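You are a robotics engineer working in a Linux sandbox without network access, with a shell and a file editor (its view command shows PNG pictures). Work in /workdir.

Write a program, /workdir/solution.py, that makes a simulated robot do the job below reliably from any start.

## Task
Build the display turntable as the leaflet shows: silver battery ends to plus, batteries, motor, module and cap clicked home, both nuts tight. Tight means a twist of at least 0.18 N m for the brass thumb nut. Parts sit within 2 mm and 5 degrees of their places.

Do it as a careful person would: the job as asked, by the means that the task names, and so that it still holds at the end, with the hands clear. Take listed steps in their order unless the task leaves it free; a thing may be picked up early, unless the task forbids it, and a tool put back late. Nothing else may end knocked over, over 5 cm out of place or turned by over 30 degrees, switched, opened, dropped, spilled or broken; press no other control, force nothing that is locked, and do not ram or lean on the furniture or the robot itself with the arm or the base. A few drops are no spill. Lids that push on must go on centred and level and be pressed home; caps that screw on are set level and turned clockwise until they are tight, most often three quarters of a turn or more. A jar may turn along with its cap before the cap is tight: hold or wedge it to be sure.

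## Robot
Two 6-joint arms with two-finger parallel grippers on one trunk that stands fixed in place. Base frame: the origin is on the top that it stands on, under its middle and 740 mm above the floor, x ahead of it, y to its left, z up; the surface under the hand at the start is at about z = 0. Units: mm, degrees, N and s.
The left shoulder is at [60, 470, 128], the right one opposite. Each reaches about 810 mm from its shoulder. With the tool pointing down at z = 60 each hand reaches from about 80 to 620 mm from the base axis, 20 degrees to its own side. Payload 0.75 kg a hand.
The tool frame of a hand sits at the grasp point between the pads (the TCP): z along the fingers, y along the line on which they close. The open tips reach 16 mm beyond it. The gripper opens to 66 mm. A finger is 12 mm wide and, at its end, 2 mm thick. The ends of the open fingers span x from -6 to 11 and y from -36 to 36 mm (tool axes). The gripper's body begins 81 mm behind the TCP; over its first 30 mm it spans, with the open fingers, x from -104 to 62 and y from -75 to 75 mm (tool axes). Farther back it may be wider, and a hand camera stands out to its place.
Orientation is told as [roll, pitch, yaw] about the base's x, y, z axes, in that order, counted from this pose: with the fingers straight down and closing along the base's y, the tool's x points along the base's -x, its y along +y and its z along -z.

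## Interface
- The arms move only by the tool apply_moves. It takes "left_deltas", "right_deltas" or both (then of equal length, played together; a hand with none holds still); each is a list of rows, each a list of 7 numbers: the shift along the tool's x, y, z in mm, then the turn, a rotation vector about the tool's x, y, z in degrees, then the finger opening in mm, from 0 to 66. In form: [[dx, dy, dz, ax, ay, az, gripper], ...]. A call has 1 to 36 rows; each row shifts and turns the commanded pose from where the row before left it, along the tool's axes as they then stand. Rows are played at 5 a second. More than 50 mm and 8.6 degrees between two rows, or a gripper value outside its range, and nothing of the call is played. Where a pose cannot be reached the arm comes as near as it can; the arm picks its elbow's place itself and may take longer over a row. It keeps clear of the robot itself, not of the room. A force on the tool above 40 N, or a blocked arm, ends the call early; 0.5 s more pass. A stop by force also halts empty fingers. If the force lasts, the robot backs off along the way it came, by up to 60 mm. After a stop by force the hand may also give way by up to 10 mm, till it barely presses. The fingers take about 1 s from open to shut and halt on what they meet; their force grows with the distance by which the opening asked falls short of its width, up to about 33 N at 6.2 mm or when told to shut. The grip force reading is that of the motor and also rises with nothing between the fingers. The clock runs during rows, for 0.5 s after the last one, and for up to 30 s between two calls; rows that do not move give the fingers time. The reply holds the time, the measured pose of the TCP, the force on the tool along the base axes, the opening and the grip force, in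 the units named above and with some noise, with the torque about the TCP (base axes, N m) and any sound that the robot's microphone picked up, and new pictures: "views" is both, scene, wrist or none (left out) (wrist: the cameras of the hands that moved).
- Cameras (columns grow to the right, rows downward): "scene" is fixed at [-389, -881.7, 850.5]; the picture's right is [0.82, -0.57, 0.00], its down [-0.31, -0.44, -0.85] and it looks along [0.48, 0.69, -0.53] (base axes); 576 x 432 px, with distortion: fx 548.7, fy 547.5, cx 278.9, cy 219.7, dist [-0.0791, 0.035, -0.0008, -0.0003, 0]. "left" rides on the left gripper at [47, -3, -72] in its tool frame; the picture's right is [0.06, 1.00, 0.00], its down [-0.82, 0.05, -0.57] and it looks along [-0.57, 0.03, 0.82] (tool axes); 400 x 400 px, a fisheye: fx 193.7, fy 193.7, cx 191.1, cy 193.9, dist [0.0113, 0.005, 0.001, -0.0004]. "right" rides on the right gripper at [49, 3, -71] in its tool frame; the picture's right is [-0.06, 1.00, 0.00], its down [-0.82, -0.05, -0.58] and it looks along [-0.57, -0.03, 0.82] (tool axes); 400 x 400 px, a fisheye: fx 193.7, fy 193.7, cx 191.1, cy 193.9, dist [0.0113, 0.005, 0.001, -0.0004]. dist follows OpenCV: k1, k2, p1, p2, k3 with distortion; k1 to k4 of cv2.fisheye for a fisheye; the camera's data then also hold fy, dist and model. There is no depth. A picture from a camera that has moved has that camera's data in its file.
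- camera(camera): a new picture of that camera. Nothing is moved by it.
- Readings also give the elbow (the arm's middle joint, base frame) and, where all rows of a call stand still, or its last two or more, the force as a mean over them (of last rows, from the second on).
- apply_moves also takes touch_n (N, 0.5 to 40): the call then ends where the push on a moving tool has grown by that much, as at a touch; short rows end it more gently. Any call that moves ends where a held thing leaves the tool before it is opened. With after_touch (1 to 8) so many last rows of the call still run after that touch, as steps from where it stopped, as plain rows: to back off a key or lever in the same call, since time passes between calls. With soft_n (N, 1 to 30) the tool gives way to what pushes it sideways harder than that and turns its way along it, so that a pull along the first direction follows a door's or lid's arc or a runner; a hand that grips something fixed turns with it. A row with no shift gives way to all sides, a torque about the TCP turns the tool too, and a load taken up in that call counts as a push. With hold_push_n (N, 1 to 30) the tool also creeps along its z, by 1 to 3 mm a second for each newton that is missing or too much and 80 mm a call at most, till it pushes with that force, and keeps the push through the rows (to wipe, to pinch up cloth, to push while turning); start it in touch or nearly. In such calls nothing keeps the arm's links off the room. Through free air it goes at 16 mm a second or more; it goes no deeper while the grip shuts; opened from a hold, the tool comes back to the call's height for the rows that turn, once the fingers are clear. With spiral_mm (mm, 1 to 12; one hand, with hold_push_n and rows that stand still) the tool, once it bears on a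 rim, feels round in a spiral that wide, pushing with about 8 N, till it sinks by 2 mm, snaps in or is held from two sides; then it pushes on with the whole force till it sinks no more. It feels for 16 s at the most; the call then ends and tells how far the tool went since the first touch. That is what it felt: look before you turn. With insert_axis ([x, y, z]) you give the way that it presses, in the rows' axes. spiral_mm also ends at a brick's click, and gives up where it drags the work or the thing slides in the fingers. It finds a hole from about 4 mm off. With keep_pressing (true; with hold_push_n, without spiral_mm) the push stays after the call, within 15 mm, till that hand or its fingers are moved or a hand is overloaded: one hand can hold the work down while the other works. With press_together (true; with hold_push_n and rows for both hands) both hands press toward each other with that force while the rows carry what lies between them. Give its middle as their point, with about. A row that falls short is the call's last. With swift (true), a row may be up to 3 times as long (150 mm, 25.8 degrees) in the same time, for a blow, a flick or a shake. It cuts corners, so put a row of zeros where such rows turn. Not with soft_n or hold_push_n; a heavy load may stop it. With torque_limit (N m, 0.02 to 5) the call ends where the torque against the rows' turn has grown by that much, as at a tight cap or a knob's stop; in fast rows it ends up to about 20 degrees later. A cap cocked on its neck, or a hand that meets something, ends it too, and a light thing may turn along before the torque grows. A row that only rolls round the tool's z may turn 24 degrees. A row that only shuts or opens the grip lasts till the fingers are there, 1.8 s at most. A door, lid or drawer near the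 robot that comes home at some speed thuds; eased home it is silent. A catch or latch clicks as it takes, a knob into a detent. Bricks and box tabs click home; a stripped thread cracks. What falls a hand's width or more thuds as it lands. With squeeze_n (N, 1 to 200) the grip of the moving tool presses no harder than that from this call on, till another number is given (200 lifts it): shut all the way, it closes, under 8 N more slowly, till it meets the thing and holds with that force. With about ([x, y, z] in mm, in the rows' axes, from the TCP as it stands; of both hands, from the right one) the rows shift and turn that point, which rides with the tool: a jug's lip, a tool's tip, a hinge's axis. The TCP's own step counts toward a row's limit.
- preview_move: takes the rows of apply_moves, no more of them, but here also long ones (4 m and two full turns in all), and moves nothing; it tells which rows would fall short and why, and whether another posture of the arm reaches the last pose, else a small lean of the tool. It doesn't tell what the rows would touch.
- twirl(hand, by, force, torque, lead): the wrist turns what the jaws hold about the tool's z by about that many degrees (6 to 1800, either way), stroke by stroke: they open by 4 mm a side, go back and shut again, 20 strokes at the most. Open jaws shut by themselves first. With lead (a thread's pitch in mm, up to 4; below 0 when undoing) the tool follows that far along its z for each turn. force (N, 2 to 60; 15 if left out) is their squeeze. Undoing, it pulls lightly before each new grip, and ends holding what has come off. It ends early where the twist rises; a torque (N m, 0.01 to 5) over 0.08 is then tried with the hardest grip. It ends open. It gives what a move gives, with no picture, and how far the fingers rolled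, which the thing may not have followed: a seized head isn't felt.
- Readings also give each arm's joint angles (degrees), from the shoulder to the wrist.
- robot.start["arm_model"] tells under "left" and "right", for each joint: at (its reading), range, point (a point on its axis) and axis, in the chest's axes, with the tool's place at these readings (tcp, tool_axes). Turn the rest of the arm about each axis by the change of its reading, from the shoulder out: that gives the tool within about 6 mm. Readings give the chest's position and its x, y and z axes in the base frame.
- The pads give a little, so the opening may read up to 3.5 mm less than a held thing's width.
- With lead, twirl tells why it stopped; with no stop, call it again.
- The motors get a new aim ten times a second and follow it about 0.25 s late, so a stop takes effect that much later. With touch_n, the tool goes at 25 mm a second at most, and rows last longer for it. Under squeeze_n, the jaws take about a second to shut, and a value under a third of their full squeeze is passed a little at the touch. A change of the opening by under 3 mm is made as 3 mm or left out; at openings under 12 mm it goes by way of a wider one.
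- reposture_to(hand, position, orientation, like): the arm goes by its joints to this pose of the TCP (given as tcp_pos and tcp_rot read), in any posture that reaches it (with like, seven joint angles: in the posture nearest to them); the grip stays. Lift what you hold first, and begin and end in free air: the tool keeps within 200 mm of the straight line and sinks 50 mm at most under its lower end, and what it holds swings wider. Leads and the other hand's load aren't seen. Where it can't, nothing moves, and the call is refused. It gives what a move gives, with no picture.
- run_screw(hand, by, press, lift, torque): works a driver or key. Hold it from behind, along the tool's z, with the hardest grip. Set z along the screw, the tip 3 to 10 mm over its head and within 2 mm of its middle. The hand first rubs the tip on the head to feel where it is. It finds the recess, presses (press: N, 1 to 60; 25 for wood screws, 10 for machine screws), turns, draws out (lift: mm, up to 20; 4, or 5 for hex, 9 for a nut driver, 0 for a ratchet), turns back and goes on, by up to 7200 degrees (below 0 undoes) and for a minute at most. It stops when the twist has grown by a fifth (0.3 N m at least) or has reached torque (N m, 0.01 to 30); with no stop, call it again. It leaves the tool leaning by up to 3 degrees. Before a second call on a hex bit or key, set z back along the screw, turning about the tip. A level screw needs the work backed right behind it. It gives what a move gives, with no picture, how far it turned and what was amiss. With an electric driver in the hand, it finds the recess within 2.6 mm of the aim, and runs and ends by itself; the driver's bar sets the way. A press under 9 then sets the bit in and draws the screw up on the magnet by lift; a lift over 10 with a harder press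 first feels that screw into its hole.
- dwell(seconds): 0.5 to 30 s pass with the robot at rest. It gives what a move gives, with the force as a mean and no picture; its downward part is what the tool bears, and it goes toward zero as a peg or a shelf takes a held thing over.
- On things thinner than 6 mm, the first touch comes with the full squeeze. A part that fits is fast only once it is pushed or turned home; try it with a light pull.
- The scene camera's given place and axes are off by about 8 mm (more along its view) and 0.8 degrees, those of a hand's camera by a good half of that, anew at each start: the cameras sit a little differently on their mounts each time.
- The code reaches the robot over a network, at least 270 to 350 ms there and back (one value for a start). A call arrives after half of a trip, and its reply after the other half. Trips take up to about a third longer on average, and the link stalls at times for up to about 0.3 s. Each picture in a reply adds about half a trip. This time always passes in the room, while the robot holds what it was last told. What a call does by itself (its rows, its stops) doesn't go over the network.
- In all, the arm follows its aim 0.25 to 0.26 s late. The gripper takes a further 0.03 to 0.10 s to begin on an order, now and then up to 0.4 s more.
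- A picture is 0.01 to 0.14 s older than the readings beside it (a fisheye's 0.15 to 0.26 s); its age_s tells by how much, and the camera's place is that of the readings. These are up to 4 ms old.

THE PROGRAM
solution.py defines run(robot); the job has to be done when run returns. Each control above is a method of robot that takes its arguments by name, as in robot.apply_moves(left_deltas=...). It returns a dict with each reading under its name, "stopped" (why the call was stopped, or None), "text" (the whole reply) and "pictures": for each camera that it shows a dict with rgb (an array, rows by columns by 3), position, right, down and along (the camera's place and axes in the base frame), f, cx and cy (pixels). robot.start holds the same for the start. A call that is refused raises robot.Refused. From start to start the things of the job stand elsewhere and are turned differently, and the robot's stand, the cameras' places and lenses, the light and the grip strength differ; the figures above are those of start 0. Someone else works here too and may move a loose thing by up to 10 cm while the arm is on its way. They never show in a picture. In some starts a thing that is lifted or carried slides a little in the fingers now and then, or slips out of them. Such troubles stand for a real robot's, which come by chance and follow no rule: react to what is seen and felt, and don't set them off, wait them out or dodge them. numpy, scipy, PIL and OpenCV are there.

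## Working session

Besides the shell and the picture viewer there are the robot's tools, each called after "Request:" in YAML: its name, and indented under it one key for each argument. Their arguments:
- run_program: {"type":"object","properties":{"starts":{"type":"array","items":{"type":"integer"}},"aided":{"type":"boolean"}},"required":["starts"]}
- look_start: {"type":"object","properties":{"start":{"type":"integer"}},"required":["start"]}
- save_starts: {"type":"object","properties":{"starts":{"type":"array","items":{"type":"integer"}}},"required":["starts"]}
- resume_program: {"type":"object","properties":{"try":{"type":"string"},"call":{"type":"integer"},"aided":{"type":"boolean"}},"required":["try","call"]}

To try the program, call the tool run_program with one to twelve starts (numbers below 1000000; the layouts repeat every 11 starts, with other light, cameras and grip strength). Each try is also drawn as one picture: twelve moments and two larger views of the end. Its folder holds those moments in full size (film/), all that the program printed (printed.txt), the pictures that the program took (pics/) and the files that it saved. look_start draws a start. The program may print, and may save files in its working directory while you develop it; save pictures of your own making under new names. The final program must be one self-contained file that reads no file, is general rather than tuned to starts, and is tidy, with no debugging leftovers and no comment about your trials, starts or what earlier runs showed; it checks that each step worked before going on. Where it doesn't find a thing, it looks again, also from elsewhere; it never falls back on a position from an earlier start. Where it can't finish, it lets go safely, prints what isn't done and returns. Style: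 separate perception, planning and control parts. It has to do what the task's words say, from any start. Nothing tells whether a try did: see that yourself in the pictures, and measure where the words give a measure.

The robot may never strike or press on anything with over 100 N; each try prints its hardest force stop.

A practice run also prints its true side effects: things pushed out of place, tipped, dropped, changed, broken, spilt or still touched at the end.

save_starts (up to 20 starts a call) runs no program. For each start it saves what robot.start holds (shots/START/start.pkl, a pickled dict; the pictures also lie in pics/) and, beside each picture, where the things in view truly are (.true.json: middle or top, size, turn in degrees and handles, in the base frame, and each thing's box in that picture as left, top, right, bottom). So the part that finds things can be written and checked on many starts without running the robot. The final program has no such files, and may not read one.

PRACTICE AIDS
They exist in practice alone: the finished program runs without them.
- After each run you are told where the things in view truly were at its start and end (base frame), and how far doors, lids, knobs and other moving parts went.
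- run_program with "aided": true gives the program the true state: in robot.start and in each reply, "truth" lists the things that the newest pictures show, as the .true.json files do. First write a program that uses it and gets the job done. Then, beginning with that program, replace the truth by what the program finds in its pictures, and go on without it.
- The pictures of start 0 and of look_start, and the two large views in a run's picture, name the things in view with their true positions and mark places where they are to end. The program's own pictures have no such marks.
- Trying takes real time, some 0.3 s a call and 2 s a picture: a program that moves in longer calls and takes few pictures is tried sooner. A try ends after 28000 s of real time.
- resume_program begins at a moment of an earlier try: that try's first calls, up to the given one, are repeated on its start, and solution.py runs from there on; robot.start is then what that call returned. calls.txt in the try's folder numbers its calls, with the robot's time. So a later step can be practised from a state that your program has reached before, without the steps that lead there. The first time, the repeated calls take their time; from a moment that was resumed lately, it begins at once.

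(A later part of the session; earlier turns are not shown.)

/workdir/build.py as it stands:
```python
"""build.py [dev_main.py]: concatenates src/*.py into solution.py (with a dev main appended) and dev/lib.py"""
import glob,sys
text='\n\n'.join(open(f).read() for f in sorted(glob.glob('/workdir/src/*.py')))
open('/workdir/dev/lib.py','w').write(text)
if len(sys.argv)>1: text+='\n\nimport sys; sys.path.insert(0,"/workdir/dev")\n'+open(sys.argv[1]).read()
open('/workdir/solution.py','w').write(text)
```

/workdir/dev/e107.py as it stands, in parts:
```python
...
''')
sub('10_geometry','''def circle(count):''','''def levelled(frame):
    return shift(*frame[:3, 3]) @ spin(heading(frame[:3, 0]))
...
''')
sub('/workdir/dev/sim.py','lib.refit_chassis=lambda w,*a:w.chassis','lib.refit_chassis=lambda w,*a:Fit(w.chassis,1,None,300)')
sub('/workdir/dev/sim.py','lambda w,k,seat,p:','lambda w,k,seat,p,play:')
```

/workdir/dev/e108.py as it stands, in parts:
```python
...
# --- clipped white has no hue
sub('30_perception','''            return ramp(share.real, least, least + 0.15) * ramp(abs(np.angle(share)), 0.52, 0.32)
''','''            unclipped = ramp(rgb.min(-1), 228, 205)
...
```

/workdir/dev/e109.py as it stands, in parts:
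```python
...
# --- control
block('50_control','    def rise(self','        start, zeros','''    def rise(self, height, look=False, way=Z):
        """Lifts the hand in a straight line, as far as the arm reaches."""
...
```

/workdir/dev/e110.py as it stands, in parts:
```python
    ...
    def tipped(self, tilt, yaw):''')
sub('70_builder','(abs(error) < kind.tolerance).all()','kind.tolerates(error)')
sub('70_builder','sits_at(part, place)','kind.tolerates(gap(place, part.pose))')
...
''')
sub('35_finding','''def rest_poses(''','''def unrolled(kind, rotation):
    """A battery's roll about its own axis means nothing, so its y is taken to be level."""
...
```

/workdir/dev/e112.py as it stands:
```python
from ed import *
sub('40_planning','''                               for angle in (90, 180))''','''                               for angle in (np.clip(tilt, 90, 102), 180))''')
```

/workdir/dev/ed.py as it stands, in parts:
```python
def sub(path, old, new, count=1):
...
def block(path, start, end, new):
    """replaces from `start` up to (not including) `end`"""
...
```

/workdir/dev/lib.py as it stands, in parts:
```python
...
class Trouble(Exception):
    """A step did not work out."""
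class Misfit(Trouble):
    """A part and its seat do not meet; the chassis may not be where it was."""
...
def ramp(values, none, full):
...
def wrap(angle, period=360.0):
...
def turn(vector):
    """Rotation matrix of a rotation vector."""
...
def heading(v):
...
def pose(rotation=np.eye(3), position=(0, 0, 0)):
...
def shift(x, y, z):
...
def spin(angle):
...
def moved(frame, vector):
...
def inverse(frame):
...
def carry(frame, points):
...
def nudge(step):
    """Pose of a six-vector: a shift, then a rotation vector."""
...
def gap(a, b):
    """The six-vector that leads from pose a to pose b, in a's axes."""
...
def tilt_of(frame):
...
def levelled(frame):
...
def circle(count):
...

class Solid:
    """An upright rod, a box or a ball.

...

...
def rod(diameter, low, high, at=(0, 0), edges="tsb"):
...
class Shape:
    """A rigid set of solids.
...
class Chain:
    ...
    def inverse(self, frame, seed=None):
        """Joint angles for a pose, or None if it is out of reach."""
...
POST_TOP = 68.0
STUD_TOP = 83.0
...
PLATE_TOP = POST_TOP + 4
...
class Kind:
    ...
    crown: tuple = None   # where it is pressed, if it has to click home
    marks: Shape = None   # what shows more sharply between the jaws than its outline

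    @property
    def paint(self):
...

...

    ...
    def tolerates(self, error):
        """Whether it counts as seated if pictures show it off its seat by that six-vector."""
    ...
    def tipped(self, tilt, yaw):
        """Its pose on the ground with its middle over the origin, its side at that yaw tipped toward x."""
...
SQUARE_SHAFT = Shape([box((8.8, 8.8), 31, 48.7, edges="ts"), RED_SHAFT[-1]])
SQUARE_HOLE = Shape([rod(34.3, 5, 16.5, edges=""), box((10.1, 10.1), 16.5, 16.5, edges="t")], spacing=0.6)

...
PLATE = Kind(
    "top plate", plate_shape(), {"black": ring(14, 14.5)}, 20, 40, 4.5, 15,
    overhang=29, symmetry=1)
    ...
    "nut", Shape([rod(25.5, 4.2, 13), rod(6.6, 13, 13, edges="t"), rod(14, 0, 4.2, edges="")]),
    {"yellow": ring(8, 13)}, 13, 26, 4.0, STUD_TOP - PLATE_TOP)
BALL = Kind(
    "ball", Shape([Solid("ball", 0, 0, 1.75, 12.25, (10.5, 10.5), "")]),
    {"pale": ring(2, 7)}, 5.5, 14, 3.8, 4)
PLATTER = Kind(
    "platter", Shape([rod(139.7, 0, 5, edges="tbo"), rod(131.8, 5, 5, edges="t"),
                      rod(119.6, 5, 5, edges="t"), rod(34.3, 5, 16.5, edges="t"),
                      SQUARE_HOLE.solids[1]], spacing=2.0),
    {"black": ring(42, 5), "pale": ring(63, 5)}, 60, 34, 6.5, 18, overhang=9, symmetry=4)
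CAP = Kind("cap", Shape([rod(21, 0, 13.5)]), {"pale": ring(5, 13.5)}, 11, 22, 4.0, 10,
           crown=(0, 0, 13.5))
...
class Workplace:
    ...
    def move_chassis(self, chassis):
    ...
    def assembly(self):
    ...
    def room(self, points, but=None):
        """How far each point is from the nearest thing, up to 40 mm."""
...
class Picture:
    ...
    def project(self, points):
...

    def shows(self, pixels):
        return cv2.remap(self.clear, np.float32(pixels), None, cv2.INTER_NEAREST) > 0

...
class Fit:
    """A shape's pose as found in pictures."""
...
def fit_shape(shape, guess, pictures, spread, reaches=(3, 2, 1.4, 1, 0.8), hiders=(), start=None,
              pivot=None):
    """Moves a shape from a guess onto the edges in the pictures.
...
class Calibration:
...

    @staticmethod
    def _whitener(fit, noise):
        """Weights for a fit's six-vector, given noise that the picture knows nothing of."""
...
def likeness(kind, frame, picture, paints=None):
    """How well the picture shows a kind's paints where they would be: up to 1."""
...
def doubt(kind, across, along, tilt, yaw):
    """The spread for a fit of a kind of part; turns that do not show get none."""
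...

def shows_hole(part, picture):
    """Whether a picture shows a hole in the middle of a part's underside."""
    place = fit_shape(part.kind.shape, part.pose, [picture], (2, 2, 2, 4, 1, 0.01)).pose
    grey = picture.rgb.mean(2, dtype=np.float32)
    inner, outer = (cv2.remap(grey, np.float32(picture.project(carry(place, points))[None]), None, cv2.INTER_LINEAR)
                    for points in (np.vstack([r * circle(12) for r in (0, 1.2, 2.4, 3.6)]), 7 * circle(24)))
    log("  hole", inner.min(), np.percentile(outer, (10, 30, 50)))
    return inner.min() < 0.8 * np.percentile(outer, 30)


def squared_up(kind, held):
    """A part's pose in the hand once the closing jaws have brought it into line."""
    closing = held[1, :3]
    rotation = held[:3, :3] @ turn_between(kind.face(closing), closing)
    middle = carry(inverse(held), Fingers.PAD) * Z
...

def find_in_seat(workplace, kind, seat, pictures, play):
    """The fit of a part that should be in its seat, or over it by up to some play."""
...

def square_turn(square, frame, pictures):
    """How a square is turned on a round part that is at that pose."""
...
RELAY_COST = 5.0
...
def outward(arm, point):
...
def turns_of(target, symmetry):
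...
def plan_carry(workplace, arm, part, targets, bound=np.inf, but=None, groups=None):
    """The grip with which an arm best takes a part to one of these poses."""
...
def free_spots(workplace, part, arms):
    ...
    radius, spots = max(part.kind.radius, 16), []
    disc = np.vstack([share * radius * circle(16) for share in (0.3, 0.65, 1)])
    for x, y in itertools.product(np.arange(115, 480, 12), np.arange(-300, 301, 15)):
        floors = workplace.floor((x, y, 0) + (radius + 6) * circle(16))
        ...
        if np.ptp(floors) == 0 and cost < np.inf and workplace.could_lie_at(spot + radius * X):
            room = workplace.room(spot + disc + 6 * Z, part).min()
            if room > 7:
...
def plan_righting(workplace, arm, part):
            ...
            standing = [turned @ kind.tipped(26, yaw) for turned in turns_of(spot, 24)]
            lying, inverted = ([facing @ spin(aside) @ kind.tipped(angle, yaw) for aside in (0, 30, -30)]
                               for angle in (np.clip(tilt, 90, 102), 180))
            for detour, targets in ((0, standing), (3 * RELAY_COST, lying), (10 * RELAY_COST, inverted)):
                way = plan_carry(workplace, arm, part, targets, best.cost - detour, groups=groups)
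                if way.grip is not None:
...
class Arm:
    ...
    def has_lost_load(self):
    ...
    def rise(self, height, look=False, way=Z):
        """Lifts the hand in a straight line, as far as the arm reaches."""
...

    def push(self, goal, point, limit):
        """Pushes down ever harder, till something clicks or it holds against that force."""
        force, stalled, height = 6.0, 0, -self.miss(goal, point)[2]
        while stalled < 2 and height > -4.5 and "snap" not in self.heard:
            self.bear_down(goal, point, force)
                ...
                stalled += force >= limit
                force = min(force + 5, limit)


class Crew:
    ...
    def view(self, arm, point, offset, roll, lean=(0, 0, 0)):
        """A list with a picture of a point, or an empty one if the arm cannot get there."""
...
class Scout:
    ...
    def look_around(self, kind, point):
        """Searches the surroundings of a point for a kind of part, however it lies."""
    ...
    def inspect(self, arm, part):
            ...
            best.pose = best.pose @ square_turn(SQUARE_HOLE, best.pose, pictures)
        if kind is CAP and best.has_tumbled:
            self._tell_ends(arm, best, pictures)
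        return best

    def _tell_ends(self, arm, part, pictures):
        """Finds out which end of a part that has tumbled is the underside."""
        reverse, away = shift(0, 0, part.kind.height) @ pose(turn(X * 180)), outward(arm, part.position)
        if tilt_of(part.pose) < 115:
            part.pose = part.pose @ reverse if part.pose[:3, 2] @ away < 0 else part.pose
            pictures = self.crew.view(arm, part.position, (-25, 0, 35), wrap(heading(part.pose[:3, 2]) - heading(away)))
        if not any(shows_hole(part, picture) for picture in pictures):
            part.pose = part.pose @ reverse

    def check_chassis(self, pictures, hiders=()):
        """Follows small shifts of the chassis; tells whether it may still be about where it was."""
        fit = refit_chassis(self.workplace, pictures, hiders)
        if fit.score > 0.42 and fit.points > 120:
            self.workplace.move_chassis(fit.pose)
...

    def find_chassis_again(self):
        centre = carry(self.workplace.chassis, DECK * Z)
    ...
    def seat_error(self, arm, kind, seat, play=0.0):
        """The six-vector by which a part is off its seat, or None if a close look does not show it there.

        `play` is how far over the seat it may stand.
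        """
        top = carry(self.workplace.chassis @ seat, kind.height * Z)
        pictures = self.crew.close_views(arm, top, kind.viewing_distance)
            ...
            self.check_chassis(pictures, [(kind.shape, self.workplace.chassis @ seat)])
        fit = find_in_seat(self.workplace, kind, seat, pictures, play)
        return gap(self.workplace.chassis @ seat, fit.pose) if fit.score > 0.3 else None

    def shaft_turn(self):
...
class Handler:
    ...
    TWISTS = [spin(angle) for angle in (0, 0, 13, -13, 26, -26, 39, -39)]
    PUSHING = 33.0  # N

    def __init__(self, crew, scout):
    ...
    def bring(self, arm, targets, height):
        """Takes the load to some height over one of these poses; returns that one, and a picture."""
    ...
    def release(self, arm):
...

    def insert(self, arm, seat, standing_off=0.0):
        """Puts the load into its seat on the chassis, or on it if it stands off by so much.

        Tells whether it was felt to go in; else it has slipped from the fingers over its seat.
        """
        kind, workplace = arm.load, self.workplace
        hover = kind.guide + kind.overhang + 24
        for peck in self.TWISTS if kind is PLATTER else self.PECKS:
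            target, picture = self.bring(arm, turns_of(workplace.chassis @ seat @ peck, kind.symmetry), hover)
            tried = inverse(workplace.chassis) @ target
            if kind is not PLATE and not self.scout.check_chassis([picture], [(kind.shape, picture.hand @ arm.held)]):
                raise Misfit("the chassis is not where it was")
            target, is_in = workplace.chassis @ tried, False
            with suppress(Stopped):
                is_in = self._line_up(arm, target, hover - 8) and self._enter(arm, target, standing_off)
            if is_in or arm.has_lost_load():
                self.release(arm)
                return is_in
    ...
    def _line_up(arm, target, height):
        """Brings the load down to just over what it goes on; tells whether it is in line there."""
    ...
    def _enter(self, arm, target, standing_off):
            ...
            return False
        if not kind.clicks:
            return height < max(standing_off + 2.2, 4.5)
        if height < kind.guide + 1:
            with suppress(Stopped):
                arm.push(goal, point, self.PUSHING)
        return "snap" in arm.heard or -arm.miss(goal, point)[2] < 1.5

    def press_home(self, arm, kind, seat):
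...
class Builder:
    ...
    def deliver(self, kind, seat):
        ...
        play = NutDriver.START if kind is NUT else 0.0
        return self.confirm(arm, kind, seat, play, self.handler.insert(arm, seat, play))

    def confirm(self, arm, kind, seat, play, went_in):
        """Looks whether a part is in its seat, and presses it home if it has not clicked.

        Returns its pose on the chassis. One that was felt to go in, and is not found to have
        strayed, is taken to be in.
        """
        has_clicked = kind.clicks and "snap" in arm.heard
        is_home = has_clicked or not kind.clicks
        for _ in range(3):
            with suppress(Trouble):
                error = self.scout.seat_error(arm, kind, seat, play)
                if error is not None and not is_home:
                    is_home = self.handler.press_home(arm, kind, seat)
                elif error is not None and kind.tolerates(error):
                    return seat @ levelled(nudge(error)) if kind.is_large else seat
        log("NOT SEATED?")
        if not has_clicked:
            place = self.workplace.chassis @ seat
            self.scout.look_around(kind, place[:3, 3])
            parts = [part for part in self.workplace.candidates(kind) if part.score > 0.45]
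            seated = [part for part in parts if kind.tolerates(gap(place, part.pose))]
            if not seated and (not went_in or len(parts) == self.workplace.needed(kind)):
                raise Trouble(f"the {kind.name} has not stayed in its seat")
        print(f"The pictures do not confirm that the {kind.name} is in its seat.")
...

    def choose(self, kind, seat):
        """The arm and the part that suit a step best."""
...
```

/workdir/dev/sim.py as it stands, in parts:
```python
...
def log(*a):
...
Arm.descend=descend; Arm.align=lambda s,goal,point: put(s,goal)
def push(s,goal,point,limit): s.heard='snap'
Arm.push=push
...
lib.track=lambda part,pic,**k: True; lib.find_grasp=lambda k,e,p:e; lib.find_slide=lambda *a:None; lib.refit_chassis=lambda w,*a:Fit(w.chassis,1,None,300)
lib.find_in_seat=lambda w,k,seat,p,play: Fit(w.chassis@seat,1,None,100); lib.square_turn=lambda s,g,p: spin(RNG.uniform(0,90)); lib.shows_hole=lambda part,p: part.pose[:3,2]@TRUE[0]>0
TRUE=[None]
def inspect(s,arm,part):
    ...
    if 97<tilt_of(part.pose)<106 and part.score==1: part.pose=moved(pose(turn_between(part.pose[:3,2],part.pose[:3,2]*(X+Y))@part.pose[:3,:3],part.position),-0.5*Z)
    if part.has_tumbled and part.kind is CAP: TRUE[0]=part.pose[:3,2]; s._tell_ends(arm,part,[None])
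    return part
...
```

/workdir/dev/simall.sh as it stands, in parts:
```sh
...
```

```bash
cd /workdir/dev && cat > e13a.py <<'EOF'
from ed import *
# kit
sub('20_kit','''    marks: Shape = None   # what shows more sharply between the jaws than its outline
''','''    marks: Shape = None   # what shows more sharply between the jaws than its outline
    post: Shape = None    # what it goes on, in its seat's frame, if that has to be sighted by itself
''')
sub('20_kit','''SQUARE_HOLE = Shape(''','''STUD = Shape([rod(11.75, POST_TOP - PLATE_TOP, POST_TOP - PLATE_TOP, edges="t"),
              rod(6, 0, STUD_TOP - PLATE_TOP, edges="ts")], spacing=0.6)
SQUARE_HOLE = Shape(''')
sub('20_kit','''13, 26, 4.0, STUD_TOP - PLATE_TOP)''','''13, 26, 4.0, STUD_TOP - PLATE_TOP, post=STUD)''')
# finding
block('35_finding','def shows_hole(','def squared_up(','''def shows_hole(part, picture):
    """Whether a picture shows a hole in the middle of a part's underside."""
    place = fit_shape(part.kind.shape, part.pose, [picture], (2, 2, 2, 4, 1, 0.01)).pose
    inner, outer = (picture.grey(carry(place, points)) for points in (disc(3.6), 7 * circle(24)))
    log("  hole", inner.min(), np.percentile(outer, (10, 30, 50)))
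    return inner.min() < 0.6 * np.percentile(outer, 30)


def glitter(point, picture):
    """How well a picture shows the bright and dark flecks of a steel ball at that point: up to 1."""
    return ramp(np.log(picture.grey(point + disc(3.2)) + 8).std(), 0.05, 0.13)


''')
block('35_finding','def find_in_seat(','def square_turn(','''def find_post(post, place, picture, hiders):
    """The level step by which a picture shows a post to be off its place; zero if it does not show it."""
    fit = max((fit_shape(post, place, [picture], (2, 2, 0.1, 0.01, 0.01, 0.01), (2.5, 2, 1.4, 1, 0.8), hiders,
                         start=moved(place, step)) for step in (0 * X, *(1.5 * circle(4)))),
              key=lambda fit: fit.score)
    log("  post", (fit.pose - place)[:3, 3], fit.score, fit.points)
    return (fit.pose - place)[:3, 3] * (X + Y) * (fit.score > 0.33 and fit.points > 24)


def find_in_seat(workplace, kind, seat, pictures, play):
    """The six-vector by which a part is off its seat, or None if the pictures do not show it there.

    `play` is how far over the seat it may stand.
    """
    place = workplace.chassis @ seat
    fit = max((fit_shape(kind.shape, moved(place, up * Z), pictures, doubt(kind, 2, 2, 3, 4),
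                         hiders=workplace.assembly()) for up in np.arange(0, play + 1, 3)),
              key=lambda fit: fit.score)
    if kind is BALL:
        score = 0.5 * min(glitter(carry(place, kind.patch_middle), picture) for picture in pictures)
    else:
        score = fit.score * max(likeness(kind, fit.pose, picture) for picture in pictures)
    log("  seated", gap(place, fit.pose), fit.score, score / max(fit.score, 1e-3), fit.points)
    return gap(place, fit.pose) if score > 0.25 else None


''')
sub('10_geometry','''class Solid:''','''def disc(radius):
    return np.vstack([share * radius * circle(12) for share in (0.3, 0.65, 1)])


class Solid:''')
sub('30_perception','''    def shows(self, pixels):''','''    def grey(self, points):
        return cv2.remap(self.rgb, np.float32(self.project(points))[None], None, cv2.INTER_LINEAR).mean(-1)

    def shows(self, pixels):''')
sub('40_planning','''    disc = np.vstack([share * radius * circle(16) for share in (0.3, 0.65, 1)])
''','')
sub('40_planning','workplace.room(spot + disc + 6 * Z, part)','workplace.room(spot + disc(radius) + 6 * Z, part)')
sub('10_geometry','share * radius * circle(12) for share','share * radius * circle(16) for share')
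block('40_planning','            lying, inverted = (','                way = plan_carry(workplace, arm, part, targets, best.cost - detour','''            lying, askew, inverted = (
                [facing @ spin(aside) @ kind.tipped(angle, yaw) for aside in asides] for angle, asides in (
                    (np.clip(tilt, 90, 102), (0, 30, -30)), (np.clip(tilt, 90, 102), (60, -60, 90, -90, 120, -120)),
                    (180, (0, 30, -30))))
            for detour, targets in zip(np.array([0, 3, 6, 10]) * RELAY_COST, (standing, lying, askew, inverted)):
''')
# crew
sub('60_crew','''        if kind is CAP and best.has_tumbled:
''','''        if kind is CAP:
''')
block('60_crew','    def _tell_ends(','    def check_chassis(','''    def _tell_ends(self, arm, part, pictures):
        """Finds out which end of a part is the underside, by looking for its hole."""
        reverse = shift(0, 0, part.kind.height) @ pose(turn(X * 180))
        is_lying = 65 < tilt_of(part.pose) < 115
        away = outward(arm, part.position)
        if part.pose[:3, 2] @ (away if is_lying else -Z) < 0:
            part.pose = part.pose @ reverse
        if is_lying:
            pictures = self.crew.view(arm, part.position, (-25, 0, 35), wrap(heading(part.pose[:3, 2]) - heading(away)))
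        if not any(shows_hole(part, picture) for picture in pictures):
            part.pose = part.pose @ reverse

''')
sub('60_crew','''    def find_chassis_again(self):''','''    def sight_seat(self, arm, seat, picture):
        """Brings the chassis's pose up to date from a picture that a loaded hand took over a seat."""
        kind, workplace = arm.load, self.workplace
        hiders = [(kind.shape, picture.hand @ arm.held)]
        if kind is not PLATE and not self.check_chassis([picture], hiders):
            raise Misfit("the chassis is not where it was")
        if kind.post:
            step = find_post(kind.post, workplace.chassis @ seat, picture, hiders)
            workplace.move_chassis(moved(workplace.chassis, step))

    def find_chassis_again(self):''')
sub('60_crew','''        """The six-vector by which a part is off its seat, or None if a close look does not show it there.

        `play` is how far over the seat it may stand.
        """
''','''        """The six-vector by which a part is off its seat, or None if a close look does not show it there."""
''')
sub('60_crew','''        fit = find_in_seat(self.workplace, kind, seat, pictures, play)
        return gap(self.workplace.chassis @ seat, fit.pose) if fit.score > 0.3 else None
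''','''        return find_in_seat(self.workplace, kind, seat, pictures, play)
''')
# control
sub('50_control','''    def push(self, goal, point, limit):
        """Pushes down ever harder, till something clicks or it holds against that force."""''','''    def push(self, goal, point, limit, lowest=-4.5):
        """Pushes down ever harder, till something clicks or it holds against that force.

        Returns the height of a point of the tool over its place; it is taken no lower than `lowest`.
        """''')
sub('50_control','height > -4.5 and','height > lowest and')
sub('50_control','''                force = min(force + 5, limit)
''','''                force = min(force + 5, limit)
        return height
''')
# builder
sub('70_builder','''    PUSHING = 33.0  # N
''','''    NUDGING, PUSHING = 11.0, 33.0  # N
    MOUTH = 6.3  # mm over its seat: a part that is lower than this is not just standing on a rim
''')
block('70_builder','    def insert(self','    @staticmethod\n    def _line_up','''    def insert(self, arm, seat, standing_off=0.0):
        """Puts the load into its seat on the chassis, or on it if it stands off by so much."""
        kind, workplace = arm.load, self.workplace
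        hover = kind.guide + kind.overhang + 24
        for peck in self.TWISTS if kind is PLATTER else self.PECKS:
            target, picture = self.bring(arm, turns_of(workplace.chassis @ seat @ peck, kind.symmetry), hover)
            tried = inverse(workplace.chassis) @ target
            self.scout.sight_seat(arm, seat, picture)
            target, is_in = workplace.chassis @ tried, False
            with suppress(Stopped):
                is_in = self._line_up(arm, target, hover - 8) and self._enter(arm, target, standing_off)
            if is_in or arm.has_lost_load():
                return self.release(arm)
            arm.rise(max(hover - (arm.hand @ arm.held - target)[2, 3], 2))
        raise Misfit(f"the {kind.name} does not go into its place")

''')
block('70_builder','''        if not kind.clicks:
            return height <''','''        return "snap" in arm.heard or -arm.miss''','''        if not kind.clicks:
            return height < max(standing_off + 0.9, 4.5)
        with suppress(Stopped):
            if height < kind.guide + 1 and arm.push(goal, point, self.NUDGING, self.MOUTH) <= self.MOUTH:
                arm.push(goal, point, self.PUSHING)
''')
block('70_builder','        return self.confirm(arm, kind, seat, play, self','    def choose(','''        self.handler.insert(arm, seat, play)
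        return self.confirm(arm, kind, seat, play)

    def confirm(self, arm, kind, seat, play):
        """Looks whether a part is in its seat, and presses it home if it has not clicked.

        Returns its pose on the chassis.
        """
        has_clicked = kind.clicks and "snap" in arm.heard
        is_home = has_clicked or not kind.clicks
        for _ in range(3):
            with suppress(Trouble):
                error = self.scout.seat_error(arm, kind, seat, play)
                if error is not None and not is_home:
                    is_home = self.handler.press_home(arm, kind, seat)
                elif error is not None and (kind.clicks or kind.tolerates(error)):
                    return seat @ levelled(nudge(error)) if kind.is_large else seat
        log("NOT SEATED?")
        if has_clicked:
            print(f"The {kind.name} has clicked, though the pictures do not confirm that it is in its seat.")
            return seat
        self.scout.look_around(kind, carry(self.workplace.chassis, seat[:3, 3]))
        raise Trouble(f"the {kind.name} has not stayed in its seat")

''')
sub('/workdir/dev/sim.py',"def push(s,goal,point,limit): s.heard='snap'","def push(s,goal,point,limit,lowest=0): s.heard='snap'; return 0")
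sub('/workdir/dev/sim.py',"lambda w,k,seat,p,play: Fit(w.chassis@seat,1,None,100)","lambda w,k,seat,p,play: np.zeros(6); lib.find_post=lambda *a: np.zeros(3)")
sub('/workdir/dev/sim.py',"if part.has_tumbled and part.kind is CAP:","if part.kind is CAP:")
EOF
python3 e13a.py && cd .. && python3 build.py dev/m_full.py && cd dev && ./simall.sh 0
```

```text
0 0 30s rows 6707 battery:l19/27w50->[115. 180.] module:l5/7 blue gear:r4/14 red gear:r5/0->[199. -45.] platter:r6/21 cap:r16/97->[189.  -8.] cap:r9/61->[196. -45.]
2 0 18s rows 5564 nut:r7/21 nut:l11/36
4 0 18s rows 5434 battery:l6/13 module:l7/17
6 0 21s rows 5504 battery:l8/18 ball:l7/21
8 0 27s rows 6415 battery:l8/14 blue gear:r5/0->[175. -30.] red gear:r5/0->[175. -30.] ball:l9/21 
  !  tight travel 79 [348. -72.  75.] [362. 111. 161.] 278 17 23
   cap:r5/0->[187.   0.]
10 0 14s rows 5437 ball:l4/14 ball:l5/14
1 0 28s rows 6968 battery:l10/0w50->[163.  30.] battery:l8/0->[163.  30.] blue gear:l5/14 red gear:r5/0->[175.  15.] platter:r6/0->[127. -75.] cap:r5/0->[187.   0.]
3 0 24s rows 6141 battery:l9/7->[127. 135.] battery:l5/13 nut:l5/0->[187.   0.] ball:l5/14
5 0 20s rows 5764 battery:l7/18 nut:l6/0->[187.   0.]
7 0 20s rows 6616 blue gear:r5/0->[175.  15.] red gear:r5/0->[175.  15.] platter:r6/0->[127. -75.] cap:r5/0->[187.   0.]
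9 0 28s rows 6611 module:l16/31->[139. 105.] blue gear:l5/14 red gear:r6/7->[175. -30.] nut:l8/20 platter:r6/0->[127. -75.] cap:r5/0->[187.   0.]
```

```bash
cd /workdir && cp -r src src_v11 && df -h /workdir | tail -1 && du -sh runs
```

```text
/dev/vda        252G  9.9G   72G  13% /
8.1G	runs
```

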